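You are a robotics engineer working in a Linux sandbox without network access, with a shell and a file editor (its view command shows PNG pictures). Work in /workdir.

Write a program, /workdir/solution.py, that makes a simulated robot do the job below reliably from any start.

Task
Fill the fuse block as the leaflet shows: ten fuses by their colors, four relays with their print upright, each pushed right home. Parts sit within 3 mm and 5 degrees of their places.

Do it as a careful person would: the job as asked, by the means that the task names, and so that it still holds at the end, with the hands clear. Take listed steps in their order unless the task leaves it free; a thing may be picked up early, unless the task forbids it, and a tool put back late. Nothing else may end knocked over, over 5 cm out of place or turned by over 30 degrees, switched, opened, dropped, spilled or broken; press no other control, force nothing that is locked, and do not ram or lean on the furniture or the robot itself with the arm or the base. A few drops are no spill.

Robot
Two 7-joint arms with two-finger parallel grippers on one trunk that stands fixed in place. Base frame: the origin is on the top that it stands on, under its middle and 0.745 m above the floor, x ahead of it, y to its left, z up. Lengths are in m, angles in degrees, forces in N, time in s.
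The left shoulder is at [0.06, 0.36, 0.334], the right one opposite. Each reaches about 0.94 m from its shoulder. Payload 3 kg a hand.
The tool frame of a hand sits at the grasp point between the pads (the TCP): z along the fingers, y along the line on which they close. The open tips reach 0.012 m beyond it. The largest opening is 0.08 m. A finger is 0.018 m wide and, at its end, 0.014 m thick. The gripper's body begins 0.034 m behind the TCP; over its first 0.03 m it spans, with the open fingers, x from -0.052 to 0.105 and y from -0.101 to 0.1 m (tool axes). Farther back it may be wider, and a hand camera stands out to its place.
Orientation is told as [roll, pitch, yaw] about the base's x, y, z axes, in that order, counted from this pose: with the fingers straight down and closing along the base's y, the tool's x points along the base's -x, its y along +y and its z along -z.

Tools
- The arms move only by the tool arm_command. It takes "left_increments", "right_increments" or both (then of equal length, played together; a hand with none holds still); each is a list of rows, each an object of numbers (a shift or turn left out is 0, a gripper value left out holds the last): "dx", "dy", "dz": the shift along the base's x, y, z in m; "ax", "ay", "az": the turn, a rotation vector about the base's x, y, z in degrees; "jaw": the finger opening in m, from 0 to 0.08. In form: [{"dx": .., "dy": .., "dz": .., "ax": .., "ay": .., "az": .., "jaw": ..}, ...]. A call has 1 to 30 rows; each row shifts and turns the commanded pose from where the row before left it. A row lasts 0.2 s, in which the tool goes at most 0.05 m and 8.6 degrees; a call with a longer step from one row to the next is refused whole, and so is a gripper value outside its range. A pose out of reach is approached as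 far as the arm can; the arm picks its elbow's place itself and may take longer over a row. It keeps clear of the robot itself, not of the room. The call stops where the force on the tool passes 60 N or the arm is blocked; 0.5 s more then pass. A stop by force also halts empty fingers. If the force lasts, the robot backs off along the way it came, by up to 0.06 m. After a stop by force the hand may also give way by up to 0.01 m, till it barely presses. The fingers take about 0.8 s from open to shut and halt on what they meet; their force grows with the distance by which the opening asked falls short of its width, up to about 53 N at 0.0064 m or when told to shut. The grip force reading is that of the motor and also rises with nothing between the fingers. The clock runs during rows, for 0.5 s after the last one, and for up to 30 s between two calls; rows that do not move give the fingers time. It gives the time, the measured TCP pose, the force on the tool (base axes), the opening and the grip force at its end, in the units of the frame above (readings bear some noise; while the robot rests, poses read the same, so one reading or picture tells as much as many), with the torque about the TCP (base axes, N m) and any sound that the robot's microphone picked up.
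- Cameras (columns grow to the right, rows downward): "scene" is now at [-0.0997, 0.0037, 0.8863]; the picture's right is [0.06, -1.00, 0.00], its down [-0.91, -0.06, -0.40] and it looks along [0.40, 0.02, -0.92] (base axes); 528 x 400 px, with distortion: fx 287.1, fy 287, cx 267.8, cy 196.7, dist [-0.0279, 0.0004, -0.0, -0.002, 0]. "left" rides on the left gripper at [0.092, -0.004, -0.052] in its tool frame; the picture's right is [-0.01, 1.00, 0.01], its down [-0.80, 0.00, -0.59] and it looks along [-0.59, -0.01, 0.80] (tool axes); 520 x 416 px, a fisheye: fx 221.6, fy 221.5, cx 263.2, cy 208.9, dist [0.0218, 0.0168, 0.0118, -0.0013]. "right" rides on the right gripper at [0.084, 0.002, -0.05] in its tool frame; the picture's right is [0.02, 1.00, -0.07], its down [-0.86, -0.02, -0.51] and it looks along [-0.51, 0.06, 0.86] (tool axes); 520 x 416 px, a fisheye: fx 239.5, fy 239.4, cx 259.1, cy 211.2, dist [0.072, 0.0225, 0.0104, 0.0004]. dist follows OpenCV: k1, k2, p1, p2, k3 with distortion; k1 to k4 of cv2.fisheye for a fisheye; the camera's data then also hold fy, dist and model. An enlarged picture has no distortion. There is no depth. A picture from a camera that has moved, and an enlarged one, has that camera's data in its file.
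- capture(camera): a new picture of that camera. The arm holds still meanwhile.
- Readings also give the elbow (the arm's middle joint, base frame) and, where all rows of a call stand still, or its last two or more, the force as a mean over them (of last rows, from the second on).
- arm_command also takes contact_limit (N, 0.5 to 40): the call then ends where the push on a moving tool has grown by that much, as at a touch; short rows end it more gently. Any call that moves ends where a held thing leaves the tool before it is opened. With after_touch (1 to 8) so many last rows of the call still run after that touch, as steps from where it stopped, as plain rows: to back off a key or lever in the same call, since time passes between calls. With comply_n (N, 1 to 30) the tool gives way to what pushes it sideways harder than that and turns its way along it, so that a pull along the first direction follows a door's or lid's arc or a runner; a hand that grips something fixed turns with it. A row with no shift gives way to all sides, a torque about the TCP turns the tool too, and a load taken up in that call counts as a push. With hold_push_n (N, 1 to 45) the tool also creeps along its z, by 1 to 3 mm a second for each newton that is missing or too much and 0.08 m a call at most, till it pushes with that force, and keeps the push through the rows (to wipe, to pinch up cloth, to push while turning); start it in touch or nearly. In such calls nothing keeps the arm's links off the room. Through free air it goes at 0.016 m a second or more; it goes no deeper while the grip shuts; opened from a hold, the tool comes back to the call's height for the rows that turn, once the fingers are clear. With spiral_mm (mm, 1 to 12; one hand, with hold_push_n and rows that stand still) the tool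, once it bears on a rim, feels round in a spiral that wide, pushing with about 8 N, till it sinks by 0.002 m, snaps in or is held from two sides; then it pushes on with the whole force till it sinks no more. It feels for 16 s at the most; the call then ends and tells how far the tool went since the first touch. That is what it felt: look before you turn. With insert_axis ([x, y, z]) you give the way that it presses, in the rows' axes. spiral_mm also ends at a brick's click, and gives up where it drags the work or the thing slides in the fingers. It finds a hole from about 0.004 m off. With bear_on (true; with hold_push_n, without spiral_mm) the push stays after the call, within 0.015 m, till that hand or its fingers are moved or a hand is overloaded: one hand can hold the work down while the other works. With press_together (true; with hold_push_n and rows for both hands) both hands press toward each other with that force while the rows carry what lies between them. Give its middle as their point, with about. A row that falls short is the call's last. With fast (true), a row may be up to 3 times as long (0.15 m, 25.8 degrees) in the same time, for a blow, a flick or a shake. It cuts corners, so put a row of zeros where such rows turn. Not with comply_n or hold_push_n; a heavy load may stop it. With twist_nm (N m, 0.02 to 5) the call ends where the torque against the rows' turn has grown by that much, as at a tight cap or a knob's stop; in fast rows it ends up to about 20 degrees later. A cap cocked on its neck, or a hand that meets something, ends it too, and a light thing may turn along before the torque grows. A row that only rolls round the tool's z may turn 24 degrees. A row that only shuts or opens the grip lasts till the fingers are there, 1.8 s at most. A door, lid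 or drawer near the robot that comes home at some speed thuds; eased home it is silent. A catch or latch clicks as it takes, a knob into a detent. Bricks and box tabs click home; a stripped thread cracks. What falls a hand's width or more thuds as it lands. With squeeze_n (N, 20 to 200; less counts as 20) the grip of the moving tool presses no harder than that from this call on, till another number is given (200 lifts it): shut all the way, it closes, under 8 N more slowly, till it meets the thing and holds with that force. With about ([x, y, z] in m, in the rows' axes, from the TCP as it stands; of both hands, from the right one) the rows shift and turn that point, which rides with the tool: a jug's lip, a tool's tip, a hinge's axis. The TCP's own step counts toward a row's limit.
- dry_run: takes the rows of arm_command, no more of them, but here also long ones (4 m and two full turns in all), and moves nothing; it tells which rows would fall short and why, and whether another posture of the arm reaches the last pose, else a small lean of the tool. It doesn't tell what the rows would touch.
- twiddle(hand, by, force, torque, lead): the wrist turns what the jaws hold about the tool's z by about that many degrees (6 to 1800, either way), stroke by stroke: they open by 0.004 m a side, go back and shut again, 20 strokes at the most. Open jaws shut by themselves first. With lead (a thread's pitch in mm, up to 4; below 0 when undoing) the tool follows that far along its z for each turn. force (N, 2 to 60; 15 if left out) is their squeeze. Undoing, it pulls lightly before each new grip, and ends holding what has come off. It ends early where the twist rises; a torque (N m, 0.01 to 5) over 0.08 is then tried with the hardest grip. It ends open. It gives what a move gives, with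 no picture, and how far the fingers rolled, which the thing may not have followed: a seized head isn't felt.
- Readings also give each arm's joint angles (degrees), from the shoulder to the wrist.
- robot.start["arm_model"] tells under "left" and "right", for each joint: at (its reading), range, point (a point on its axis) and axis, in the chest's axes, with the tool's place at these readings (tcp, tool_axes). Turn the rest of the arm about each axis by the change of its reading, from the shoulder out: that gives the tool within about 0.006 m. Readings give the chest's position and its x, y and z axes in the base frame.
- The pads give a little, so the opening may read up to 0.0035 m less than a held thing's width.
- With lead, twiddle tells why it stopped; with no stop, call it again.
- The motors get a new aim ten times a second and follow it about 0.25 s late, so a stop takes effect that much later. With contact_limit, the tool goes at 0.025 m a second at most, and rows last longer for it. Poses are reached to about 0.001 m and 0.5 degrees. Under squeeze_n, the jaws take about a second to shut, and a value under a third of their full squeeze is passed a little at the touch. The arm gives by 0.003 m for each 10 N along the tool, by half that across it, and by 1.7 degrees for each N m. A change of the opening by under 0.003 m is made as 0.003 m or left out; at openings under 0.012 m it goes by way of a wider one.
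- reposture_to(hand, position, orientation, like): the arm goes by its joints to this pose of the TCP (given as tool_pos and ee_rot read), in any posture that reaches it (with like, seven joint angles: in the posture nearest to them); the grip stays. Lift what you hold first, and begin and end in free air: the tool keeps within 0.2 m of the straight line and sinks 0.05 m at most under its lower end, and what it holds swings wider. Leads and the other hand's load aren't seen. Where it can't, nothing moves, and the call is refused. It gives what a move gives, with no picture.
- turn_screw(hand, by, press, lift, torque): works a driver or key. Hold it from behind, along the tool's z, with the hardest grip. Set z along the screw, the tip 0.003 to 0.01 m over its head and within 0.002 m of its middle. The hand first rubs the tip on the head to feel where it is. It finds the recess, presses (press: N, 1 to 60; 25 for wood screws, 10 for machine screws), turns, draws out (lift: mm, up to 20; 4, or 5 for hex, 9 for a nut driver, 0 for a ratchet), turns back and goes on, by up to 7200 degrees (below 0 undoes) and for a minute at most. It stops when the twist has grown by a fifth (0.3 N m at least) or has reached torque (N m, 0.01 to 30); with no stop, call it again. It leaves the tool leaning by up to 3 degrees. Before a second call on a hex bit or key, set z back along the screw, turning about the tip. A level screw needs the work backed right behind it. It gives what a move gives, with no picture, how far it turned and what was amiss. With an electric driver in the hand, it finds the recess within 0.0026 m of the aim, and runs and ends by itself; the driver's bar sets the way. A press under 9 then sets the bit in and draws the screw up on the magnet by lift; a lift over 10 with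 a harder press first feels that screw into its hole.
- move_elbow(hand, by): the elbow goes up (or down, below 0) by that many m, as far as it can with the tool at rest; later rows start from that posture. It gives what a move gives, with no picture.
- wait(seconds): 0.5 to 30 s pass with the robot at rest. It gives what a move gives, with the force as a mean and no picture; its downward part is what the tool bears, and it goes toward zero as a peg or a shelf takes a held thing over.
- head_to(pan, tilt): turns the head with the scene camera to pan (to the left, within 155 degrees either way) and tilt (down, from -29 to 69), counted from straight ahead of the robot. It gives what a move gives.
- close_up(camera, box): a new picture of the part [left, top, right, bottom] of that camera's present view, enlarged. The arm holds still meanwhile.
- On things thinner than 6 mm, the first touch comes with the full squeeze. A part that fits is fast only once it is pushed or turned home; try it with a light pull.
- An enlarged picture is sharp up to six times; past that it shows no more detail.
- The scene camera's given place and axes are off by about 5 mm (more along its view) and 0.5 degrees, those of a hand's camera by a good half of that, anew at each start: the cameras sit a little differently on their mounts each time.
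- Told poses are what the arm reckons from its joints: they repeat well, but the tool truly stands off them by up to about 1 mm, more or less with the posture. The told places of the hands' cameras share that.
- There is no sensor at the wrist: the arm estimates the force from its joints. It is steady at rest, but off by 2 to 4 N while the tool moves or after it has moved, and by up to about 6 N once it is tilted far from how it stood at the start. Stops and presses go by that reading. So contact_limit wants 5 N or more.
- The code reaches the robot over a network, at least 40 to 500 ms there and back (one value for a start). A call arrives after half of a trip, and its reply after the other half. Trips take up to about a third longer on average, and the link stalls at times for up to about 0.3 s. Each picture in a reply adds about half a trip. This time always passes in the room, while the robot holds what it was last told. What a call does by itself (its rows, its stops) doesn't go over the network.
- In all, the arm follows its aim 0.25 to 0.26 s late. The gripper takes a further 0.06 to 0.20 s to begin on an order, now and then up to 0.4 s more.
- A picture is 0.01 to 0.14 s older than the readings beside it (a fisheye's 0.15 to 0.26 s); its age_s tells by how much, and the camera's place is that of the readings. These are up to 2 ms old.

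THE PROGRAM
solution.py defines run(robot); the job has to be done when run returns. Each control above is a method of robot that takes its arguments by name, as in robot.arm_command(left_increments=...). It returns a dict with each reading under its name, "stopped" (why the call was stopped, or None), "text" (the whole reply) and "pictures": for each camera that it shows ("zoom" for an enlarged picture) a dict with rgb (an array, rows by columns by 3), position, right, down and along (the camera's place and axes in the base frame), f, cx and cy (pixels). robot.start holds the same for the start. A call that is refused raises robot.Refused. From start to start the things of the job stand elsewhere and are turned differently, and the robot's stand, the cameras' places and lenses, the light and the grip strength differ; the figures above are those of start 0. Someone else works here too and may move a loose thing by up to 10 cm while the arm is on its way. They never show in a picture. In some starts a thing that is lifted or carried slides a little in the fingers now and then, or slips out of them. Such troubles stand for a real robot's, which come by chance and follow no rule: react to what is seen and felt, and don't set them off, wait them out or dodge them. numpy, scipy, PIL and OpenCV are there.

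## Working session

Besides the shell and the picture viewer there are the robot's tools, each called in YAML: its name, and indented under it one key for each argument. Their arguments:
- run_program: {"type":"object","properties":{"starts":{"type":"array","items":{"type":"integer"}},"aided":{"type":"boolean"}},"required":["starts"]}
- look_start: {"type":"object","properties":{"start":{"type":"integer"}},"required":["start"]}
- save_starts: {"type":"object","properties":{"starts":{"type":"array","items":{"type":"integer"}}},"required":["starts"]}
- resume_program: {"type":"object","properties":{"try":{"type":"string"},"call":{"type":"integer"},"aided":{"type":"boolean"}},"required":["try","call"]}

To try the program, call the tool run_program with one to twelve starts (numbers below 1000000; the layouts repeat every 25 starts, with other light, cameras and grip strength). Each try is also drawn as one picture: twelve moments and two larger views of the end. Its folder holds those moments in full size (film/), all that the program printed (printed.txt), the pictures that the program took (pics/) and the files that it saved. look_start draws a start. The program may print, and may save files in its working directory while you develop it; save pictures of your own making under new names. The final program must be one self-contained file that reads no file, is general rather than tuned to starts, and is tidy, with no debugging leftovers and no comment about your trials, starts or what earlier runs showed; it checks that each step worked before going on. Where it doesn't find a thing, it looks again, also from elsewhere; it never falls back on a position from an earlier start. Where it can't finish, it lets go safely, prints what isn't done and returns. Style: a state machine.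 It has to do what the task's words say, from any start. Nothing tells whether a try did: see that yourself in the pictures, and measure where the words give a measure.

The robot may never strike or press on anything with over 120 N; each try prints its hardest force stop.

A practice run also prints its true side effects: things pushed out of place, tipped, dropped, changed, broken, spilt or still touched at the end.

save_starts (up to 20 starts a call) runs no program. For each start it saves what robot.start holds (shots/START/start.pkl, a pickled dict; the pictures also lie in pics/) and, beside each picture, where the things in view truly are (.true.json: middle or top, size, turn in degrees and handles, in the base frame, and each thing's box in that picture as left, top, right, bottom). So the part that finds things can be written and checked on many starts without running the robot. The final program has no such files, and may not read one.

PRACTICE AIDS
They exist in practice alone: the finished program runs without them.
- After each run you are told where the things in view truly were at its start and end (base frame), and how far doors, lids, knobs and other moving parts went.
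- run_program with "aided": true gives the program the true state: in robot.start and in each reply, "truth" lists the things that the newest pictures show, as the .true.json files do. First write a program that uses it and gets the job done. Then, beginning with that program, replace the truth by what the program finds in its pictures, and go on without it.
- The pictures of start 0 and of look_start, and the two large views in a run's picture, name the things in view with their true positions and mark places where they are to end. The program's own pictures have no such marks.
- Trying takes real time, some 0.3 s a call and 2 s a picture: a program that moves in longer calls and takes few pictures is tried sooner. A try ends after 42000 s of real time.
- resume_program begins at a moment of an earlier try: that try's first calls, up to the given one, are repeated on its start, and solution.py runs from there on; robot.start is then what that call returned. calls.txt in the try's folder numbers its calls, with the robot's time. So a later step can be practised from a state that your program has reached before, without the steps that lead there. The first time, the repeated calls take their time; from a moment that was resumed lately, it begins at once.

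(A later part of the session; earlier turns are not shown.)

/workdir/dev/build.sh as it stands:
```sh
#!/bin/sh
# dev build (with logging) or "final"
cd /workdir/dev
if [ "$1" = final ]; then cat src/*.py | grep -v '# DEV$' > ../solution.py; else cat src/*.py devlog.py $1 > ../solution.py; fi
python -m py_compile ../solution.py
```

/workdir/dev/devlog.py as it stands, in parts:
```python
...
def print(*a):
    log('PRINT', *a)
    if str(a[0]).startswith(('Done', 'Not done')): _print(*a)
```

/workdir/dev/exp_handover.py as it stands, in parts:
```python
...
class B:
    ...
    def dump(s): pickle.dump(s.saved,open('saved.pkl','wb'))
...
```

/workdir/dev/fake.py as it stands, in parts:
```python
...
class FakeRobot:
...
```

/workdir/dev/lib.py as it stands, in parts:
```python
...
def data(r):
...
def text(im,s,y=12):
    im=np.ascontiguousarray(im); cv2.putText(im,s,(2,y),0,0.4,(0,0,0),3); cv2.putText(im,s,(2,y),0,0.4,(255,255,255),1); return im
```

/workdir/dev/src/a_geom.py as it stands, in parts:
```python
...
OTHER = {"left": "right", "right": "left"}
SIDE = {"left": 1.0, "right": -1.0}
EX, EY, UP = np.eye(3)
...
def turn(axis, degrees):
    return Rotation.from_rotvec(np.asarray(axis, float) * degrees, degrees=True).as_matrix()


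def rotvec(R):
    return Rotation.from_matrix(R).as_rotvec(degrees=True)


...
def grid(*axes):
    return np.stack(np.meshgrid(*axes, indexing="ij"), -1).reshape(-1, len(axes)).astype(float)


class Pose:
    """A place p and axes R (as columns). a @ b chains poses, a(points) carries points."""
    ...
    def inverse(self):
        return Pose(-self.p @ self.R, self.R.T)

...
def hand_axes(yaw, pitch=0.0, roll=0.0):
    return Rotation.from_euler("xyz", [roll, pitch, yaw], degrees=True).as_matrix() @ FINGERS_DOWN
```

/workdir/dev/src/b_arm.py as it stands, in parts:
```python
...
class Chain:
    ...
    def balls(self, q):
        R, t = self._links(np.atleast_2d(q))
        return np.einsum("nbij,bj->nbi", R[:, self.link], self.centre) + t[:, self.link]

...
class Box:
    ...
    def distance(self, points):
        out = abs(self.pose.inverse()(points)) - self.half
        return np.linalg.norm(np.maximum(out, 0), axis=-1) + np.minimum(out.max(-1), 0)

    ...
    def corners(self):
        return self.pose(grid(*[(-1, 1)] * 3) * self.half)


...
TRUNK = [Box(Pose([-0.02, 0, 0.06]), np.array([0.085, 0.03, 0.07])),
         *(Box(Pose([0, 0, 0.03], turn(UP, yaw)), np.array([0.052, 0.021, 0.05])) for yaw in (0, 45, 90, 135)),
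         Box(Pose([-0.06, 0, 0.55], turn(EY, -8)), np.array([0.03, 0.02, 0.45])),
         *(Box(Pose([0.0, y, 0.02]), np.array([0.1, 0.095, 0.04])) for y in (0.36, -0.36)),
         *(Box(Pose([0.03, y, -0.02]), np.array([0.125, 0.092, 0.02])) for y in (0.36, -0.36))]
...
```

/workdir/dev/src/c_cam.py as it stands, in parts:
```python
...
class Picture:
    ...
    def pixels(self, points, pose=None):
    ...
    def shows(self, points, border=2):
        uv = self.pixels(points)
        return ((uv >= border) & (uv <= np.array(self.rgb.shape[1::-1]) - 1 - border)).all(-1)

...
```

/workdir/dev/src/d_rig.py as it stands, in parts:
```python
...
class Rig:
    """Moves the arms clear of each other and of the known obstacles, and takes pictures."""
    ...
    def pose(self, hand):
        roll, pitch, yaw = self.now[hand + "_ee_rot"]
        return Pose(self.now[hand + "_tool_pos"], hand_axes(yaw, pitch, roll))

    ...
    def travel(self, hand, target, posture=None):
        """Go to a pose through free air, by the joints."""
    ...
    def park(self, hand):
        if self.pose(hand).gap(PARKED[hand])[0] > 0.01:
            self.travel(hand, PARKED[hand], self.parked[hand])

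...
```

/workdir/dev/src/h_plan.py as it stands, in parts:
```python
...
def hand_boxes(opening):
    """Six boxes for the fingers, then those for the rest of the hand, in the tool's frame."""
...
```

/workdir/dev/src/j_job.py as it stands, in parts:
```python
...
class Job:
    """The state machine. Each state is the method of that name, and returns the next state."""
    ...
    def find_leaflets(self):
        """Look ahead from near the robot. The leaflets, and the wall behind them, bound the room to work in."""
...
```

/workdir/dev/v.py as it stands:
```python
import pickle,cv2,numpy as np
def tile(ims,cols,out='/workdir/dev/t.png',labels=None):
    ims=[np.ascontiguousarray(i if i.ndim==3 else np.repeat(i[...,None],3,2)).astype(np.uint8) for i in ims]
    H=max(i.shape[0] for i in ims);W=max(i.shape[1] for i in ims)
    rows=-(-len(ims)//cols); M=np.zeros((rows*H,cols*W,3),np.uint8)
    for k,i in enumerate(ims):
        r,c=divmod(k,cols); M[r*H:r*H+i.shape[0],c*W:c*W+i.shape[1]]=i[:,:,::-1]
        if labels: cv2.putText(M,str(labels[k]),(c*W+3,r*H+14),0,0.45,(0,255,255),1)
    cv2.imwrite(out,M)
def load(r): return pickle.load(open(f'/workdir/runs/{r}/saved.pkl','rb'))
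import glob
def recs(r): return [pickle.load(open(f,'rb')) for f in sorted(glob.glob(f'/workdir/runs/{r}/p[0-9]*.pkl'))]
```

```bash
cd /workdir/dev; cat > t18.py <<'EOF'
from fake import *
rig=Rig(FakeRobot('012_start7'))
ch=rig.chain['left']; mate=rig.chain['right']
print(rig.parked)
for q in ([54, 51, 21, 79, 10, 36, -67],[33, 64, 54, 86, -40, 36, -35],[62, 47, 9, 78, -8, 54, -25],[73, 33, -2, 98, -15, 74, 16],[49, 57, 33, 70, -22, 51, -45]):
    B=ch.balls(np.array(q,float))[0]
    print(q)
    for i,box in enumerate(TRUNK):
        d=box.distance(B)-ch.radius; d[ch.link<3]=9
        if d.min()<0.15: print('  box',i,d.min().round(3),'link',ch.link[d.argmin()],B[d.argmin()].round(3))
    M=mate.balls(rig.parked['right'])[0]; D=np.linalg.norm(B[:,None]-M,axis=-1)-ch.radius[:,None]-mate.radius
    i,j=np.unravel_index(D.argmin(),D.shape); print('  mate',D.min().round(3),ch.link[i],B[i].round(3),mate.link[j],M[j].round(3))
EOF
python t18.py
```

```text
{'left': array([-37.1582, -36.7738,  -8.9225, 148.7286,  -5.75  ,  67.8128, -42.1434]), 'right': array([-37.1579, -36.7464,  -8.9257, 148.695 ,  -5.7434,  67.8167, -42.1526])}
[54, 51, 21, 79, 10, 36, -67]
  box 5 0.129 link 4 [0.16  0.085 0.488]
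  mate 0.091 6 [ 0.3   -0.24   0.308] 2 [ 0.099 -0.308  0.334]
[33, 64, 54, 86, -40, 36, -35]
  box 7 0.109 link 7 [ 0.204 -0.367  0.126]
  box 9 0.121 link 7 [ 0.204 -0.367  0.126]
  mate 0.036 7 [ 0.178 -0.319  0.174] 0 [ 0.06 -0.36  0.19]
[62, 47, 9, 78, -8, 54, -25]
  box 5 0.103 link 4 [0.133 0.08  0.496]
  mate 0.081 7 [ 0.25  -0.318  0.25 ] 2 [ 0.099 -0.308  0.334]
[73, 33, -2, 98, -15, 74, 16]
  box 5 0.082 link 4 [0.081 0.112 0.553]
  box 7 0.136 link 7 [ 0.217 -0.231  0.167]
  mate 0.052 7 [ 0.263 -0.287  0.356] 2 [ 0.099 -0.308  0.334]
[49, 57, 33, 70, -22, 51, -45]
  box 5 0.144 link 4 [0.179 0.084 0.473]
  mate 0.075 7 [ 0.244 -0.322  0.252] 2 [ 0.099 -0.308  0.334]
```

save_starts:
  starts: [26,27,28,30,31,32,33,34,35,36,37,38,39,40,41,42,43,44,45,46]

```text
shots/26: start.pkl, pics/000_scene.true.json, pics/000_right.true.json, pics/000_left.true.json
shots/27: start.pkl, pics/000_scene.true.json, pics/000_right.true.json, pics/000_left.true.json
shots/28: start.pkl, pics/000_scene.true.json, pics/000_right.true.json, pics/000_left.true.json
shots/30: start.pkl, pics/000_scene.true.json, pics/000_right.true.json, pics/000_left.true.json
shots/31: start.pkl, pics/000_scene.true.json, pics/000_right.true.json, pics/000_left.true.json
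shots/32: start.pkl, pics/000_scene.true.json, pics/000_right.true.json, pics/000_left.true.json
shots/33: start.pkl, pics/000_scene.true.json, pics/000_right.true.json, pics/000_left.true.json
shots/34: start.pkl, pics/000_scene.true.json, pics/000_right.true.json, pics/000_left.true.json
shots/35: start.pkl, pics/000_scene.true.json, pics/000_right.true.json, pics/000_left.true.json
shots/36: start.pkl, pics/000_scene.true.json, pics/000_right.true.json, pics/000_left.true.json
shots/37: start.pkl, pics/000_scene.true.json, pics/000_right.true.json, pics/000_left.true.json
shots/38: start.pkl, pics/000_scene.true.json, pics/000_right.true.json, pics/000_left.true.json
shots/39: start.pkl, pics/000_scene.true.json, pics/000_right.true.json, pics/000_left.true.json
shots/40: start.pkl, pics/000_scene.true.json, pics/000_right.true.json, pics/000_left.true.json
shots/41: start.pkl, pics/000_scene.true.json, pics/000_right.true.json, pics/000_left.true.json
shots/42: start.pkl, pics/000_scene.true.json, pics/000_right.true.json, pics/000_left.true.json
shots/43: start.pkl, pics/000_scene.true.json, pics/000_right.true.json, pics/000_left.true.json
shots/44: start.pkl, pics/000_scene.true.json, pics/000_right.true.json, pics/000_left.true.json
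shots/45: start.pkl, pics/000_scene.true.json, pics/000_right.true.json, pics/000_left.true.json
shots/46: start.pkl, pics/000_scene.true.json, pics/000_right.true.json, pics/000_left.true.json
```

```bash
cd /workdir; ls shots/0 shots/0/pics; python -c "
import json,glob
for f in sorted(glob.glob('shots/0/pics/*.true.json')): 
    d=json.load(open(f)); print(f, type(d), len(d)); 
print(json.dumps(d)[:700])"
```

```text
shots/0:
pics
start.pkl

shots/0/pics:
000_left.json
000_left.png
000_left.true.json
000_right.json
000_right.png
000_right.true.json
000_scene.json
000_scene.png
000_scene.true.json
shots/0/pics/000_left.true.json <class 'dict'> 2
shots/0/pics/000_right.true.json <class 'dict'> 2
shots/0/pics/000_scene.true.json <class 'dict'> 2
{"time_s": 0.0, "things": [{"name": "maxi fuse", "centre": [0.182, 0.205, 0.0], "size": [0.029, 0.009, 0.034], "yaw": 93.0, "tilt": 90, "foot_top_z": [-0.005, 0.004], "box": [206, 219, 215, 230]}, {"name": "maxi fuse", "centre": [0.22, 0.262, 0.0], "size": [0.029, 0.009, 0.034], "yaw": 90.0, "tilt": 90, "foot_top_z": [-0.005, 0.004], "box": [190, 206, 200, 217]}, {"name": "maxi fuse", "centre": [0.142, 0.126, 0.0], "size": [0.029, 0.009, 0.034], "yaw": -161.0, "tilt": 90, "foot_top_z": [-0.005, 0.004], "box": [226, 232, 239, 243]}, {"name": "maxi fuse", "centre": [0.299, 0.153, 0.018], "size": [0.029, 0.009, 0.034], "yaw": 7.0, "tilt": 0, "foot_top_z": [0.001, 0.035], "box": [228, 184, 231, 
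```

```bash
cd /workdir/dev; cat > t19.py <<'EOF'
import json,glob,numpy as np
for L in range(25):
  for s in (L,L+25):
    T={}
    for f in glob.glob(f'../shots/{s}/pics/*.true.json'):
        for t in json.load(open(f))['things']:
            if 'fuse' in t['name'] or 'relay' in t['name']: T[tuple(t['centre'])]=t
    if not T: continue
    o=[]
    for c,t in T.items():
        c=np.array(c)
        for n,b,lim in (('R',(0.06,-0.36),.2),('L',(0.06,0.36),.2),('M',(0,0),.13)):
            d=np.linalg.norm(c[:2]-b)
            if d<lim: o.append('%s%s%s %.3f(%.2f,%.2f)'%(n,t['name'].split()[-1][0],'' if t['tilt']>45 else '^',d,c[0],c[1]))
    print(s,len(T),*o)
EOF
python t19.py
```

```text
0 14 Lf 0.197(0.18,0.20) Lf 0.188(0.22,0.26)
1 14
26 14
2 14 Rf 0.173(0.12,-0.20) Rf 0.145(0.18,-0.29) Rf 0.135(0.18,-0.42)
27 14 Rf 0.173(0.12,-0.20) Rf 0.145(0.18,-0.29) Rf 0.135(0.18,-0.42)
3 15 Mf 0.108(0.11,-0.00) Rr 0.175(0.18,-0.23) Rr 0.132(0.18,-0.32)
28 13 Mf 0.108(0.11,-0.00) Rr 0.132(0.18,-0.32)
4 14 Mf 0.109(0.08,0.07) Rr 0.187(0.18,-0.22) Rr^ 0.167(0.23,-0.34)
5 14 Rr 0.176(0.19,-0.24)
30 12 Rr 0.176(0.19,-0.24)
6 14 Lf 0.168(0.17,0.23) Mf 0.084(0.07,0.05) Rr 0.165(0.16,-0.23)
31 14 Lf 0.168(0.17,0.23) Mf 0.084(0.07,0.05) Rr 0.165(0.16,-0.23)
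7 14 Mf 0.121(0.12,-0.01) Rr^ 0.162(0.22,-0.38)
32 13 Rr^ 0.162(0.22,-0.38)
8 14 Rr 0.183(0.24,-0.32)
33 14 Rr 0.183(0.24,-0.32)
9 14 Rr 0.169(0.11,-0.20) Rr 0.136(0.18,-0.31)
34 13 Rr 0.169(0.11,-0.20) Rr 0.136(0.18,-0.31)
10 14 Rr 0.190(0.25,-0.32)
35 14 Rr 0.190(0.25,-0.32)
11 15 Rr 0.174(0.14,-0.20) Rr 0.127(0.17,-0.30)
36 15 Rr 0.174(0.14,-0.20) Rr 0.127(0.17,-0.30)
12 11 Lf 0.200(0.22,0.23)
37 14 Lf 0.200(0.22,0.23) Rr 0.197(0.22,-0.24) Rr 0.191(0.25,-0.37)
13 13 Rr 0.171(0.22,-0.31)
38 13 Rr 0.171(0.22,-0.31)
14 14 Lf 0.166(0.17,0.24) Rr 0.191(0.25,-0.32)
39 14 Lf 0.166(0.17,0.24) Rr 0.191(0.25,-0.32)
15 13 Rr 0.141(0.20,-0.39)
40 14 Rr 0.141(0.20,-0.39)
16 14 Rr 0.158(0.18,-0.26) Rr 0.154(0.21,-0.40)
41 14 Rr 0.158(0.18,-0.26) Rr 0.154(0.21,-0.40)
17 15 Rr 0.186(0.24,-0.39)
42 14 Rr 0.186(0.24,-0.39)
18 14 Rr^ 0.178(0.23,-0.32) Rr 0.146(0.19,-0.42)
43 12 Rr^ 0.178(0.23,-0.32) Rr 0.146(0.19,-0.42)
19 15 Rr 0.186(0.23,-0.44)
44 15 Rr 0.186(0.23,-0.44)
20 13 Rr 0.191(0.22,-0.25) Rr 0.161(0.21,-0.43)
45 15 Rr 0.191(0.22,-0.25) Rr 0.161(0.21,-0.43)
21 13
46 14 Lf 0.193(0.14,0.18)
22 15 Rf 0.145(0.18,-0.28) Rr 0.165(0.18,-0.48)
23 14
24 14 Lf 0.181(0.20,0.24) Rr^ 0.158(0.21,-0.30) Rr^ 0.141(0.20,-0.36)
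```

```bash
cd /workdir/dev; cat > x_probe.py <<'EOF'

def run(robot):
    job = Job(robot); job.find_leaflets(); rig = job.rig
    out = []; rnd = np.random.default_rng(1)
    def rows(a, b, n):
        ch = np.r_[b.p - a.p, rotvec(b.R @ a.R.T)] / n
        return [dict(zip(("dx", "dy", "dz", "ax", "ay", "az"), ch.tolist()))] * n
    for name, hand, centre, far, near, azs, home, n in (
            ('other', 'left', [0.06, -0.36, 0], 0.27, 0.10, (-35, 80), [0.33, -0.2, 0.15], 260),
            ('mast', 'left', [0, 0, 0], 0.2, 0.03, (-30, 70), [0.25, 0.05, 0.15], 200),
            ('mast', 'right', [0, 0, 0], 0.2, 0.03, (-70, 40), [0.25, -0.05, 0.15], 100),
            ('own', 'right', [0.06, -0.36, 0], 0.28, 0.10, (-40, 70), [0.36, -0.33, 0.15], 240)):
        rig.park(OTHER[hand])
        rig.travel(hand, Pose(home, hand_axes(-SIDE[hand] * (110 if name != 'own' else 45))))
        for _ in range(n):
            way = turn(UP, rnd.uniform(*azs)) @ EX
            lean = rnd.choice([0, 12, 27, 42]) if name != 'own' else rnd.choice([12, 27, 42, 50])
            yaw = -SIDE[hand] * ((110 if name != 'own' else 45) + rnd.uniform(-150, 150))
            R = max((hand_axes(yaw, s * lean) for s in (1, -1)), key=lambda R: -R[:, 2] @ way)
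            z = rnd.choice([0.012, 0.03, 0.11])
            a, b = Pose(centre + far * way + z * UP, R), Pose(centre + near * way + z * UP, R)
            try:
                t = robot.dry_run(**{hand + '_increments': rows(rig.aim[hand], a, 4) + rows(a, b, 26)})['text']
            except robot.Refused as e:
                t = 'REFUSED ' + str(e)
            out.append(dict(name=name, hand=hand, a=a.p, b=b.p, R=R, text=t, lean=lean, yaw=yaw))
        pickle.dump(out, open('probe.pkl', 'wb'))
EOF
./build.sh x_probe.py
```

```text
(no output)
```

run_program:
  starts: [0]
  aided: true

```text
start 0: the program crashed; ended at 1 s after 1 calls; force stops 0; side effects: none; picture: runs/016_start0/film.png
truly, at the start (base frame, m): maxi fuse middle [0.182, 0.205, 0.0], turned 93.0 degrees; maxi fuse middle [0.22, 0.262, 0.0], turned 90.0 degrees; maxi fuse middle [0.142, 0.126, 0.0], turned -161.0 degrees; maxi fuse middle [0.299, 0.153, 0.018], turned 7.0 degrees; maxi fuse middle [0.205, 0.061, 0.0], turned -72.0 degrees; maxi fuse middle [0.283, 0.233, 0.0], turned -81.0 degrees; maxi fuse middle [0.319, 0.286, 0.0], turned 160.0 degrees; maxi fuse middle [0.236, 0.12, 0.018], turned -168.0 degrees; maxi fuse middle [0.347, 0.155, 0.0], turned 96.0 degrees; maxi fuse middle [0.351, 0.116, 0.0], turned 168.0 degrees; cube relay middle [0.274, -0.216, 0.009], turned 150.0 degrees; cube relay middle [0.27, -0.334, 0.021], turned 81.0 degrees; cube relay middle [0.463, -0.249, 0.009], turned -156.0 degrees; cube relay middle [0.385, -0.251, 0.009], turned 160.0 degrees; leaflet middle [0.535, 0.082, 0.132], turned -95.0 degrees; outlet nut middle [0.364, 0.338, 0.001], turned -105.0 degrees
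truly, at the end (base frame, m): maxi fuse middle [0.182, 0.205, 0.0], turned 93.0 degrees; maxi fuse middle [0.22, 0.262, 0.0], turned 90.0 degrees; maxi fuse middle [0.142, 0.126, 0.0], turned -161.0 degrees; maxi fuse middle [0.299, 0.153, 0.018], turned 7.0 degrees; maxi fuse middle [0.205, 0.061, 0.0], turned -72.0 degrees; maxi fuse middle [0.283, 0.233, 0.0], turned -81.0 degrees; maxi fuse middle [0.319, 0.286, 0.0], turned 160.0 degrees; maxi fuse middle [0.236, 0.12, 0.018], turned -168.0 degrees; maxi fuse middle [0.347, 0.155, 0.0], turned 96.0 degrees; maxi fuse middle [0.351, 0.116, 0.0], turned 168.0 degrees; cube relay middle [0.274, -0.216, 0.009], turned 150.0 degrees; cube relay middle [0.27, -0.334, 0.021], turned 81.0 degrees; cube relay middle [0.463, -0.249, 0.009], turned -156.0 degrees; cube relay middle [0.385, -0.251, 0.009], turned 160.0 degrees; leaflet middle [0.535, 0.082, 0.132], turned -95.0 degrees; outlet nut middle [0.364, 0.338, 0.001], turned -105.0 degrees
Traceback (most recent call last):
  File "solution.py", line 1891, in run
    job = Job(robot); job.find_leaflets(); rig = job.rig
                      ~~~~~~~~~~~~~~~~~^^
  File "solution.py", line 1546, in find_leaflets
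    rig.slide(hand, raised)
    ~~~~~~~~~^^^^^^^^^^^^^^
  File "solution.py", line 361, in slide
    reply = self.call("arm_command", **{hand + "_increments": self.rows(hand, target, step, jaw)}, **options)
  File "solution.py", line 1881, in _logged
    log('   #%d %.1f' % (_n[0], o['time_s']), name[:5], h[0], o[h+'_tool_pos'], o[h+'_ee_rot'], o[h+'_opening'], o[h+'_ft_force'], [int(x) for x in o[h+'_joint angles']],
    ~~~^^^^^^^^^^^^^^^^^^^^^^^^^^^^^^^^^^^^^^^^^^^^^^^^^^^^^^^^^^^^^^^^^^^^^^^^^^^^^^^^^^^^^^^^^^^^^^^^^^^^^^^^^^^^^^^^^^^^^^^^^^^^^^^^^^^^^^^^^^^^^^^^^^^^^^^^^^^^^^^^^^^
  File "solution.py", line 1862, in log
    with open('log.txt', 'a') as f: print(*a, file=f)
                                    ~~~~~^^^^^^^^^^^^
TypeError: print() got an unexpected keyword argument 'file'
```

```bash
cd /workdir/dev; sed -i "s/as f: print(\*a, file=f)/as f: _print(*a, file=f)/" devlog.py; ./build.sh x_probe.py
```

```text
(no output)
```

run_program:
  starts: [0]
  aided: true

```text
start 0: the program ran to its end; ended at 85 s after 819 calls; force stops 0; side effects: none; picture: runs/017_start0/film.png
truly, at the start (base frame, m): maxi fuse middle [0.182, 0.205, 0.0], turned 93.0 degrees; maxi fuse middle [0.22, 0.262, 0.0], turned 90.0 degrees; maxi fuse middle [0.142, 0.126, 0.0], turned -161.0 degrees; maxi fuse middle [0.299, 0.153, 0.018], turned 7.0 degrees; maxi fuse middle [0.205, 0.061, 0.0], turned -72.0 degrees; maxi fuse middle [0.283, 0.233, 0.0], turned -81.0 degrees; maxi fuse middle [0.319, 0.286, 0.0], turned 160.0 degrees; maxi fuse middle [0.236, 0.12, 0.018], turned -168.0 degrees; maxi fuse middle [0.347, 0.155, 0.0], turned 96.0 degrees; maxi fuse middle [0.351, 0.116, 0.0], turned 168.0 degrees; cube relay middle [0.274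, -0.216, 0.009], turned 150.0 degrees; cube relay middle [0.27, -0.334, 0.021], turned 81.0 degrees; cube relay middle [0.463, -0.249, 0.009], turned -156.0 degrees; cube relay middle [0.385, -0.251, 0.009], turned 160.0 degrees; leaflet middle [0.535, 0.082, 0.132], turned -95.0 degrees; outlet nut middle [0.364, 0.338, 0.001], turned -105.0 degrees
truly, at the end (base frame, m): maxi fuse middle [0.182, 0.205, 0.0], turned 93.0 degrees; maxi fuse middle [0.22, 0.262, 0.0], turned 90.0 degrees; maxi fuse middle [0.142, 0.126, 0.0], turned -161.0 degrees; maxi fuse middle [0.299, 0.153, 0.018], turned 7.0 degrees; maxi fuse middle [0.205, 0.061, 0.0], turned -72.0 degrees; maxi fuse middle [0.283, 0.233, 0.0], turned -81.0 degrees; maxi fuse middle [0.319, 0.286, 0.0], turned 160.0 degrees; maxi fuse middle [0.236, 0.12, 0.018], turned -168.0 degrees; maxi fuse middle [0.347, 0.155, 0.0], turned 96.0 degrees; maxi fuse middle [0.351, 0.116, 0.0], turned 168.0 degrees; cube relay middle [0.274, -0.216, 0.009], turned 150.0 degrees; cube relay middle [0.27, -0.334, 0.021], turned 81.0 degrees; cube relay middle [0.463, -0.249, 0.009], turned -156.0 degrees; cube relay middle [0.385, -0.251, 0.009], turned 160.0 degrees; relay holder middle [0.294, -0.302, 0.004], turned -79.0 degrees; water outlet middle [0.343, 0.592, 0.02], turned -60.0 degrees
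```

```bash
cd /workdir/dev; cat > t20.py <<'EOF'
from fake import *
import re,collections
D=pickle.load(open('../runs/017_start0/probe.pkl','rb'))
C=collections.Counter()
for d in D:
    t=re.sub(r'row [\d, ]+\(row \d+','(',d['text']); t=re.sub(r'[\d.]+ m and [\d.]+ degrees','',t); t=re.sub(r'-?\d+(\.\d+)? deg','N deg',t)
    C[d['name'],t[:200]]+=1
for k,v in sorted(C.items()): print(v,k)
EOF
python t20.py | cut -c1-260
```

```text
6 ('mast', 'every row is in reach')
24 ('mast', 'left hand would fall short: (: joint 4 at its end (1 is at the shoulder); short by ; no clear posture reaches the last pose from here)')
2 ('mast', 'left hand would fall short: (: joint 4 at its end (1 is at the shoulder); short by ; no clear posture reaches the last pose from here; it does with the tool turned by [-13.0, 4.0, 7.0] degrees about t')
1 ('mast', 'left hand would fall short: (: joint 4 at its end (1 is at the shoulder); short by ; no clear posture reaches the last pose from here; it does with the tool turned by [-14.0, 26.0, 0.0] degrees about ')
1 ('mast', 'left hand would fall short: (: joint 4 at its end (1 is at the shoulder); short by ; no clear posture reaches the last pose from here; it does with the tool turned by [-2.0, 22.0, -20.0] degrees about')
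1 ('mast', 'left hand would fall short: (: joint 4 at its end (1 is at the shoulder); short by ; no clear posture reaches the last pose from here; it does with the tool turned by [-30.0, 2.0, 4.0] degrees about t')
1 ('mast', 'left hand would fall short: (: joint 4 at its end (1 is at the shoulder); short by ; no clear posture reaches the last pose from here; it does with the tool turned by [2.0, 13.0, -7.0] degrees about t')
1 ('mast', 'left hand would fall short: (: joint 4, 5 at its end (1 is at the shoulder); short by ; no clear posture reaches the last pose from here)')
4 ('mast', 'left hand would fall short: (: joint 4, 7 at its end (1 is at the shoulder); short by ; no clear posture reaches the last pose from here)')
1 ('mast', 'left hand would fall short: (: joint 5 at its end (1 is at the shoulder); short by ; no clear posture reaches the last pose from here)')
1 ('mast', "left hand would fall short: (: the arm would meet the robot's body; short by ; another posture of the arm reaches the last pose)")
133 ('mast', "left hand would fall short: (: the arm would meet the robot's body; short by ; no clear posture reaches the last pose from here)")
1 ('mast', "left hand would fall short: (: the arm would meet the robot's body; short by ; no clear posture reaches the last pose from here; it does with the tool turned by [-1.0, 30.0, 0.0] degrees about the bas")
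1 ('mast', "left hand would fall short: (: the arm would meet the robot's body; short by ; no clear posture reaches the last pose from here; it does with the tool turned by [-10.0, 6.0, 10.0] degrees about the ba")
1 ('mast', "left hand would fall short: (: the arm would meet the robot's body; short by ; no clear posture reaches the last pose from here; it does with the tool turned by [-12.0, 6.0, 7.0] degrees about the bas")
1 ('mast', "left hand would fall short: (: the arm would meet the robot's body; short by ; no clear posture reaches the last pose from here; it does with the tool turned by [-13.0, 1.0, 7.0] degrees about the bas")
1 ('mast', "left hand would fall short: (: the arm would meet the robot's body; short by ; no clear posture reaches the last pose from here; it does with the tool turned by [-13.0, 4.0, 7.0] degrees about the bas")
1 ('mast', "left hand would fall short: (: the arm would meet the robot's body; short by ; no clear posture reaches the last pose from here; it does with the tool turned by [-14.0, 1.0, 5.0] degrees about the bas")
1 ('mast', "left hand would fall short: (: the arm would meet the robot's body; short by ; no clear posture reaches the last pose from here; it does with the tool turned by [-14.0, 26.0, 0.0] degrees about the ba")
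1 ('mast', "left hand would fall short: (: the arm would meet the robot's body; short by ; no clear posture reaches the last pose from here; it does with the tool turned by [-26.0, 4.0, 14.0] degrees about the ba")
1 ('mast', "left hand would fall short: (: the arm would meet the robot's body; short by ; no clear posture reaches the last pose from here; it does with the tool turned by [-28.0, 9.0, 6.0] degrees about the bas")
1 ('mast', "left hand would fall short: (: the arm would meet the robot's body; short by ; no clear posture reaches the last pose from here; it does with the tool turned by [-6.0, 12.0, 7.0] degrees about the bas")
1 ('mast', "left hand would fall short: (: the arm would meet the robot's body; short by ; no clear posture reaches the last pose from here; it does with the tool turned by [-7.0, 29.0, 0.0] degrees about the bas")
1 ('mast', "left hand would fall short: (: the arm would meet the robot's body; short by ; no clear posture reaches the last pose from here; it does with the tool turned by [-9.0, 27.0, 10.0] degrees about the ba")
1 ('mast', "left hand would fall short: (: the arm would meet the robot's body; short by ; no clear posture reaches the last pose from here; it does with the tool turned by [-9.0, 6.0, 10.0] degrees about the bas")
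1 ('mast', "left hand would fall short: (: the arm would meet the robot's body; short by ; no clear posture reaches the last pose from here; it does with the tool turned by [-9.0, 9.0, 7.0] degrees about the base")
1 ('mast', "left hand would fall short: (: the arm would meet the robot's body; short by ; no clear posture reaches the last pose from here; it does with the tool turned by [0.0, 13.0, -7.0] degrees about the bas")
1 ('mast', "left hand would fall short: (: the arm would meet the robot's body; short by ; no clear posture reaches the last pose from here; it does with the tool turned by [1.0, 30.0, 0.0] degrees about the base")
1 ('mast', "left hand would fall short: (: the arm would meet the robot's body; short by ; no clear posture reaches the last pose from here; it does with the tool turned by [10.0, 9.0, -7.0] degrees about the bas")
2 ('mast', "left hand would fall short: (: the arm would meet the robot's body; short by ; no clear posture reaches the last pose from here; it does with the tool turned by [12.0, 5.0, -7.0] degrees about the bas")
1 ('mast', "left hand would fall short: (: the arm would meet the robot's body; short by ; no clear posture reaches the last pose from here; it does with the tool turned by [14.0, 26.0, -4.0] degrees about the ba")
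1 ('mast', "left hand would fall short: (: the arm would meet the robot's body; short by ; no clear posture reaches the last pose from here; it does with the tool turned by [19.0, 23.0, 0.0] degrees about the bas")
1 ('mast', "left hand would fall short: (: the arm would meet the robot's body; short by ; no clear posture reaches the last pose from here; it does with the tool turned by [22.0, 21.0, 0.0] degrees about the bas")
1 ('mast', "left hand would fall short: (: the arm would meet the robot's body; short by ; no clear posture reaches the last pose from here; it does with the tool turned by [23.0, 19.0, -4.0] degrees about the ba")
1 ('mast', "left hand would fall short: (: the arm would meet the robot's body; short by ; no clear posture reaches the last pose from here; it does with the tool turned by [5.0, 30.0, 0.0] degrees about the base")
1 ('mast', "left hand would fall short: (: the arm would meet the robot's body; short by ; no clear posture reaches the last pose from here; it does with the tool turned by [7.0, 9.0, -10.0] degrees about the bas")
1 ('mast', 'right hand would fall short: (: joint 4 at its end (1 is at the shoulder); short by ; another posture of the arm reaches the last pose)')
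7 ('mast', 'right hand would fall short: (: joint 4 at its end (1 is at the shoulder); short by ; no clear posture reaches the last pose from here)')
1 ('mast', 'right hand would fall short: (: joint 4, 5 at its end (1 is at the shoulder); short by ; no clear posture reaches the last pose from here)')
2 ('mast', 'right hand would fall short: (: joint 5 at its end (1 is at the shoulder); short by ; no clear posture reaches the last pose from here)')
1 ('mast', 'right hand would fall short: (: the arm would meet the other arm; short by ; no clear posture reaches the last pose from here)')
70 ('mast', "right hand would fall short: (: the arm would meet the robot's body; short by ; no clear posture reaches the last pose from here)")
1 ('mast', "right hand would fall short: (: the arm would meet the robot's body; short by ; no clear posture reaches the last pose from here; it does with the tool turned by [-1.0, 15.0, 0.0] degrees about the ba")
2 ('mast', "right hand would fall short: (: the arm would meet the robot's body; short by ; no clear posture reaches the last pose from here; it does with the tool turned by [-13.0, 27.0, 0.0] degrees about the b")
1 ('mast', "right hand would fall short: (: the arm would meet the robot's body; short by ; no clear posture reaches the last pose from here; it does with the tool turned by [-14.0, 5.0, 3.0] degrees about the ba")
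1 ('mast', "right hand would fall short: (: the arm would meet the robot's body; short by ; no clear posture reaches the last pose from here; it does with the tool turned by [-2.0, 15.0, 0.0] degrees about the ba")
1 ('mast', "right hand would fall short: (: the arm would meet the robot's body; short by ; no clear posture reaches the last pose from here; it does with the tool turned by [-2.0, 30.0, 0.0] degrees about the ba")
1 ('mast', "right hand would fall short: (: the arm would meet the robot's body; short by ; no clear posture reaches the last pose from here; it does with the tool turned by [-23.0, 18.0, 6.0] degrees about the b")
1 ('mast', "right hand would fall short: (: the arm would meet the robot's body; short by ; no clear posture reaches the last pose from here; it does with the tool turned by [-26.0, 7.0, 14.0] degrees about the b")
1 ('mast', "right hand would fall short: (: the arm would meet the robot's body; short by ; no clear posture reaches the last pose from here; it does with the tool turned by [-29.0, 6.0, 4.0] degrees about the ba")
1 ('mast', "right hand would fall short: (: the arm would meet the robot's body; short by ; no clear posture reaches the last pose from here; it does with the tool turned by [-3.0, 30.0, 0.0] degrees about the ba")
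1 ('mast', "right hand would fall short: (: the arm would meet the robot's body; short by ; no clear posture reaches the last pose from here; it does with the tool turned by [11.0, -10.0, -2.0] degrees about the ")
1 ('mast', "right hand would fall short: (: the arm would meet the robot's body; short by ; no clear posture reaches the last pose from here; it does with the tool turned by [15.0, -2.0, 0.0] degrees about the ba")
1 ('mast', "right hand would fall short: (: the arm would meet the robot's body; short by ; no clear posture reaches the last pose from here; it does with the tool turned by [15.0, 0.0, 0.0] degrees about the bas")
1 ('mast', "right hand would fall short: (: the arm would meet the robot's body; short by ; no clear posture reaches the last pose from here; it does with the tool turned by [19.0, 23.0, 0.0] degrees about the ba")
1 ('mast', "right hand would fall short: (: the arm would meet the robot's body; short by ; no clear posture reaches the last pose from here; it does with the tool turned by [20.0, 23.0, 0.0] degrees about the ba")
1 ('mast', "right hand would fall short: (: the arm would meet the robot's body; short by ; no clear posture reaches the last pose from here; it does with the tool turned by [3.0, 15.0, -2.0] degrees about the ba")
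1 ('mast', "right hand would fall short: (: the arm would meet the robot's body; short by ; no clear posture reaches the last pose from here; it does with the tool turned by [3.0, 15.0, 0.0] degrees about the bas")
81 ('other', 'left hand would fall short: (: the arm is stretched; short by ; no clear posture reaches the last pose from here)')
45 ('other', 'left hand would fall short: (: the arm would meet the other arm; short by ; no clear posture reaches the last pose from here)')
127 ('other', "left hand would fall short: (: the arm would meet the robot's body; short by ; no clear posture reaches the last pose from here)")
1 ('other', "left hand would fall short: (: the arm would meet the robot's body; short by ; no clear posture reaches the last pose from here; it does with the tool turned by [-12.0, -5.0, 7.0] degrees about the ba")
1 ('other', "left hand would fall short: (: the arm would meet the robot's body; short by ; no clear posture reaches the last pose from here; it does with the tool turned by [-13.0, 27.0, 0.0] degrees about the ba")
1 ('other', "left hand would fall short: (: the arm would meet the robot's body; short by ; no clear posture reaches the last pose from here; it does with the tool turned by [-16.0, 25.0, 0.0] degrees about the ba")
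1 ('other', "left hand would fall short: (: the arm would meet the robot's body; short by ; no clear posture reaches the last pose from here; it does with the tool turned by [-19.0, 18.0, 14.0] degrees about the b")
1 ('other', "left hand would fall short: (: the arm would meet the robot's body; short by ; no clear posture reaches the last pose from here; it does with the tool turned by [-22.0, 21.0, 0.0] degrees about the ba")
1 ('other', "left hand would fall short: (: the arm would meet the robot's body; short by ; no clear posture reaches the last pose from here; it does with the tool turned by [-3.0, 30.0, 0.0] degrees about the bas")
1 ('other', "left hand would fall short: (: the arm would meet the robot's body; short by ; no clear posture reaches the last pose from here; it does with the tool turned by [-9.0, 10.0, 7.0] degrees about the bas")
1 ('own', 'every row is in reach')
13 ('own', 'right hand would fall short: (: joint 2, 4 at its end (1 is at the shoulder); short by ; no clear posture reaches the last pose from here)')
41 ('own', 'right hand would fall short: (: joint 4 at its end (1 is at the shoulder); short by ; no clear posture reaches the last pose from here)')
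12 ('own', 'right hand would fall short: (: joint 4, 7 at its end (1 is at the shoulder); short by ; no clear posture reaches the last pose from here)')
152 ('own', "right hand would fall short: (: the arm would meet the robot's body; short by ; no clear posture reaches the last pose from here)")
1 ('own', "right hand would fall short: (: the arm would meet the robot's body; short by ; no clear posture reaches the last pose from here; it does with the tool turned by [-12.0, 23.0, 14.0] degrees about the ")
1 ('own', "right hand would fall short: (: the arm would meet the robot's body; short by ; no clear posture reaches the last pose from here; it does with the tool turned by [-13.0, 27.0, 0.0] degrees about the b")
1 ('own', "right hand would fall short: (: the arm would meet the robot's body; short by ; no clear posture reaches the last pose from here; it does with the tool turned by [-15.0, 26.0, 0.0] degrees about the b")
1 ('own', "right hand would fall short: (: the arm would meet the robot's body; short by ; no clear posture reaches the last pose from here; it does with the tool turned by [-16.0, 19.0, 16.0] degrees about the ")
2 ('own', "right hand would fall short: (: the arm would meet the robot's body; short by ; no clear posture reaches the last pose from here; it does with the tool turned by [-2.0, 15.0, 0.0] degrees about the ba")
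1 ('own', "right hand would fall short: (: the arm would meet the robot's body; short by ; no clear posture reaches the last pose from here; it does with the tool turned by [-20.0, 15.0, 16.0] degrees about the ")
1 ('own', "right hand would fall short: (: the arm would meet the robot's body; short by ; no clear posture reaches the last pose from here; it does with the tool turned by [-21.0, 14.0, 16.0] degrees about the ")
1 ('own', "right hand would fall short: (: the arm would meet the robot's body; short by ; no clear posture reaches the last pose from here; it does with the tool turned by [-24.0, 7.0, 16.0] degrees about the b")
2 ('own', "right hand would fall short: (: the arm would meet the robot's body; short by ; no clear posture reaches the last pose from here; it does with the tool turned by [-4.0, 30.0, 0.0] degrees about the ba")
1 ('own', "right hand would fall short: (: the arm would meet the robot's body; short by ; no clear posture reaches the last pose from here; it does with the tool turned by [-5.0, 12.0, 8.0] degrees about the ba")
1 ('own', "right hand would fall short: (: the arm would meet the robot's body; short by ; no clear posture reaches the last pose from here; it does with the tool turned by [-6.0, 12.0, 7.0] degrees about the ba")
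1 ('own', "right hand would fall short: (: the arm would meet the robot's body; short by ; no clear posture reaches the last pose from here; it does with the tool turned by [-6.0, 26.0, 14.0] degrees about the b")
1 ('own', "right hand would fall short: (: the arm would meet the robot's body; short by ; no clear posture reaches the last pose from here; it does with the tool turned by [-7.0, 29.0, 0.0] degrees about the ba")
1 ('own', "right hand would fall short: (: the arm would meet the robot's body; short by ; no clear posture reaches the last pose from here; it does with the tool turned by [0.0, 13.0, 7.0] degrees about the bas")
1 ('own', "right hand would fall short: (: the arm would meet the robot's body; short by ; no clear posture reaches the last pose from here; it does with the tool turned by [22.0, 15.0, -14.0] degrees about the ")
1 ('own', "right hand would fall short: (: the arm would meet the robot's body; short by ; no clear posture reaches the last pose from here; it does with the tool turned by [4.0, 30.0, 0.0] degrees about the bas")
1 ('own', "right hand would fall short: (: the arm would meet the robot's body; short by ; no clear posture reaches the last pose from here; it does with the tool turned by [6.0, 11.0, 8.0] degrees about the bas")
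1 ('own', "right hand would fall short: (: the arm would meet the robot's body; short by ; no clear posture reaches the last pose from here; it does with the tool turned by [7.0, 24.0, 16.0] degrees about the ba")
1 ('own', "right hand would fall short: (: the arm would meet the robot's body; short by ; no clear posture reaches the last pose from here; it does with the tool turned by [9.0, 29.0, 0.0] degrees about the bas")
```

```bash
cd /workdir/dev; cat > t20.py <<'EOF'
from fake import *
import re,collections
D=pickle.load(open('../runs/017_start0/probe.pkl','rb'))
S=[]
for d in D:
    m=re.search(r'\(row (\d+): (.*?);',d['text'])
    k=int(m[1]) if m else 31
    if k<6: continue
    d['body']=bool(m) and 'body' in m[2]; d['why']=m[2] if m else ''
    d['pose']=Pose(d['a']+(d['b']-d['a'])*(k-4.5)/26,d['R']); S.append(d)
if __name__=='__main__':
  import matplotlib
EOF
cat > t21.py <<'EOF'
from t20 import *
rig=Rig(FakeRobot('012_start0'))
ims=[]
for name in ('other','mast','own'):
    im=np.full((420,420,3),255,np.uint8); G=collections.defaultdict(list)
    for d in S:
        if d['name']!=name: continue
        ch=rig.chain[d['hand']]; sel=ch.link==7; loc=ch.tool.inverse()(ch.centre[sel]); B=d['pose'](loc); r=ch.radius[sel]
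        if name=='mast': g=np.array([b.distance(B)-r for b in TRUNK[:6]])
        else:
            m=rig.chain['right']; g=np.linalg.norm(B-m.centre[m.link==0][:,None],axis=-1)-r-m.radius[m.link==0][:,None]
            g=np.vstack([g,TRUNK[7].distance(B)-r])
        j,i=np.unravel_index(g.argmin(),g.shape)
        if d['body']: G[(int(j),tuple((abs(loc[i])*1000).round().astype(int).tolist()))].append(g.min()*1000)
        c=np.array([0,0]) if name=='mast' else np.array([.06,-.36]); u=(d['pose'].p[:2]-c)*800
        if d['pose'].p[2]<.05: cv2.circle(im,(int(210-u[1]),int(300-u[0])),3 if d['body'] else 1,{0:(0,0,0),12:(255,0,0),27:(0,170,0),42:(0,0,255),50:(255,0,255)}[d['lean']],-1)
    for rr in (.05,.1,.15,.2): cv2.circle(im,(210,300),int(rr*800),(150,150,150))
    ims.append(im[60:350]); print(name)
    for k,v in sorted(G.items()):
        if len(v)>3: print('  ',k,len(v),np.percentile(v,[0,25,50,75,100]).round())
tile(ims,3)
EOF
python t21.py
```

```text
other
   (0, (0, 32, 0)) 5 [15. 17. 19. 20. 27.]
   (0, (0, 80, 54)) 28 [27. 30. 33. 37. 42.]
   (0, (36, 0, 62)) 6 [31. 31. 32. 33. 38.]
   (3, (0, 80, 54)) 21 [32. 35. 37. 39. 42.]
   (3, (94, 0, 67)) 4 [31. 31. 31. 32. 35.]
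   (7, (0, 32, 0)) 10 [ 5. 16. 25. 38. 43.]
   (7, (0, 80, 54)) 32 [-1.  5.  9. 14. 33.]
   (7, (94, 0, 67)) 4 [ 6. 25. 33. 36. 38.]
mast
   (0, (0, 0, 0)) 16 [-34. -34. -29. -25.  -1.]
   (0, (0, 0, 125)) 7 [-31. -30. -26. -22. -15.]
   (0, (0, 32, 0)) 50 [-34. -32. -26. -20.  -1.]
   (0, (0, 53, 54)) 14 [-32. -24. -21. -15. -11.]
   (0, (0, 80, 54)) 35 [-42. -27. -22. -13.  10.]
   (0, (0, 80, 85)) 4 [-27. -22. -18. -14. -11.]
   (0, (36, 0, 62)) 36 [-41. -35. -29. -22.  48.]
   (0, (94, 0, 67)) 25 [-44. -35. -27. -20.  -8.]
   (2, (36, 0, 62)) 4 [-27. -11.  14.  33.  33.]
   (3, (0, 80, 54)) 4 [-23. -22. -19. -16. -11.]
   (4, (0, 80, 54)) 4 [-21. -21. -20. -17. -11.]
   (5, (0, 80, 54)) 6 [-25. -25. -23. -23. -12.]
   (5, (94, 0, 67)) 10 [-35. -30. -23. -13.   8.]
own
   (0, (0, 0, 0)) 4 [15. 16. 19. 22. 23.]
   (0, (0, 32, 0)) 17 [ 7. 21. 23. 26. 33.]
   (0, (0, 80, 54)) 36 [19. 26. 29. 32. 38.]
   (0, (36, 0, 62)) 5 [54. 55. 55. 65. 72.]
   (2, (0, 32, 0)) 6 [35. 38. 43. 47. 51.]
   (2, (94, 0, 67)) 24 [20. 28. 31. 33. 38.]
   (3, (0, 80, 54)) 16 [33. 39. 43. 80. 89.]
   (3, (94, 0, 67)) 15 [23. 28. 30. 31. 35.]
   (5, (94, 0, 67)) 12 [-0. 27. 33. 38. 42.]
   (7, (0, 32, 0)) 8 [  5.  13.  18.  30. 114.]
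   (7, (0, 80, 54)) 12 [-9.  1. 12. 20. 34.]
```

View /workdir/dev/t.png

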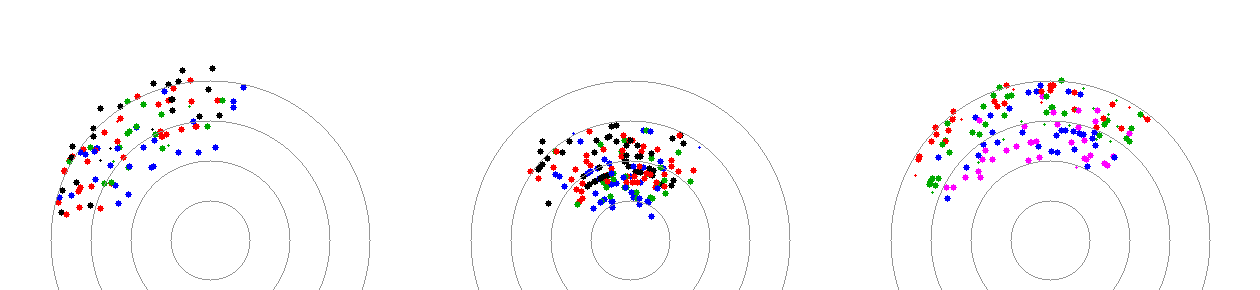

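```bash
cd /workdir/dev; cat > t21.py <<'EOF'
from t20 import *
pts=[];lab=[]
for i,b in enumerate(hand_boxes(0.08)):
    g=grid(*[np.linspace(-1,1,max(2,int(h/0.004))) for h in b.half]); g=g[(abs(g)==1).sum(1)>=2]
    pts.append(b.pose(g*b.half)); lab+=[max(0,i-5)]*len(g)
pts=np.vstack(pts); lab=np.array(lab); col=[(0,0,255),(0,0,0),(0,170,0),(255,0,0),(255,0,255),(0,200,200)]
ims=[]
for names,c in ((('other','own'),[.06,-.36,0]),(('mast',),[0,0,0])):
    P=np.vstack([d['pose'](pts)-c for d in S if d['name'] in names and d['body']]); L=np.tile(lab,len(P)//len(lab))
    for lo,hi in ((-.02,.03),(.03,.06),(.06,.1),(.1,.14),(.14,.22)):
        im=np.full((230,300,3),255,np.uint8); s=(P[:,2]>lo)&(P[:,2]<hi)
        for p,l in zip(P[s],L[s]):
            u=(int(150-p[1]*1000),int(180-p[0]*1000))
            if 0<=u[0]<300 and 0<=u[1]<230: im[u[1],u[0]]=col[l]
        for rr in (50,100): cv2.circle(im,(150,180),rr,(150,150,150))
        ims.append(text(im,'%s %.2f-%.2f'%(names[0],lo,hi),225))
tile(ims,5)
EOF
python t21.py
```

```text
(no output)
```

View /workdir/dev/t.png

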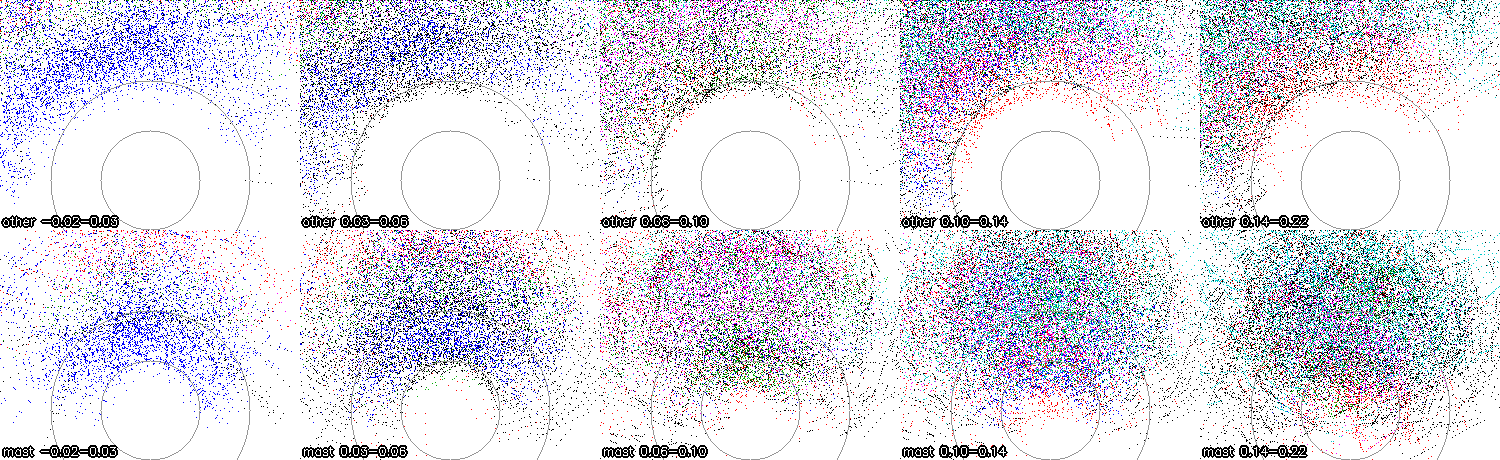

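```bash
cd /workdir/dev; cat > t22.py <<'EOF'
from lib import *
ims=[]
for r in ('012_start6','012_start3'):
    w=data(r); c=np.array([0.01,0,0.05])
    P=[p for p in w['P'].values() if p.shows(c,40) and (p.pose.inverse()(c)[2]>0)]
    P.sort(key=lambda p:np.linalg.norm(p.pose.p-c)/p.f[0])
    for p in P[:4]:
        uv=p.pixels(c); rr=np.linalg.norm(p.pixels(c+0.11*p.pose.R[:,0])-uv); k=170/rr
        im=cv2.warpAffine(p.rgb,np.array([[k,0,170-k*uv[0]],[0,k,170-k*uv[1]]]),(340,340))
        for b in TRUNK[:2]:
            C=(p.pixels(b.corners())-uv)*k+170
            for i in range(8):
                for j in (1,2,4):
                    if i&j==0: cv2.line(im,tuple(C[i].astype(int).tolist()),tuple(C[i|j].astype(int).tolist()),(0,255,255),1)
        ims.append(text(im,str(p.pose.p.round(2))))
tile(ims,4)
EOF
python t22.py
```

```text
(no output)
```

View /workdir/dev/t.png

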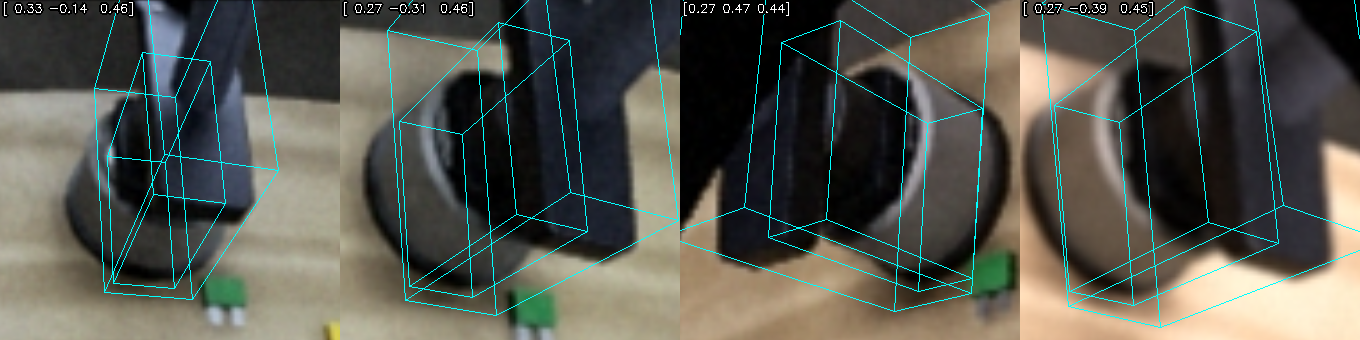

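```bash
cd /workdir/dev; sed -i 's/for b in TRUNK\[:2\]:/for b in [Box(Pose([0.0,0,0.103]),np.array([0.058,0.024,0.015])),Box(Pose([0,0,0.025]),np.array([0.052,0.001,0.035])),Box(Pose([0,0,0.025]),np.array([0.001,0.052,0.035]))]:/' t22.py; python t22.py
```

```text
(no output)
```

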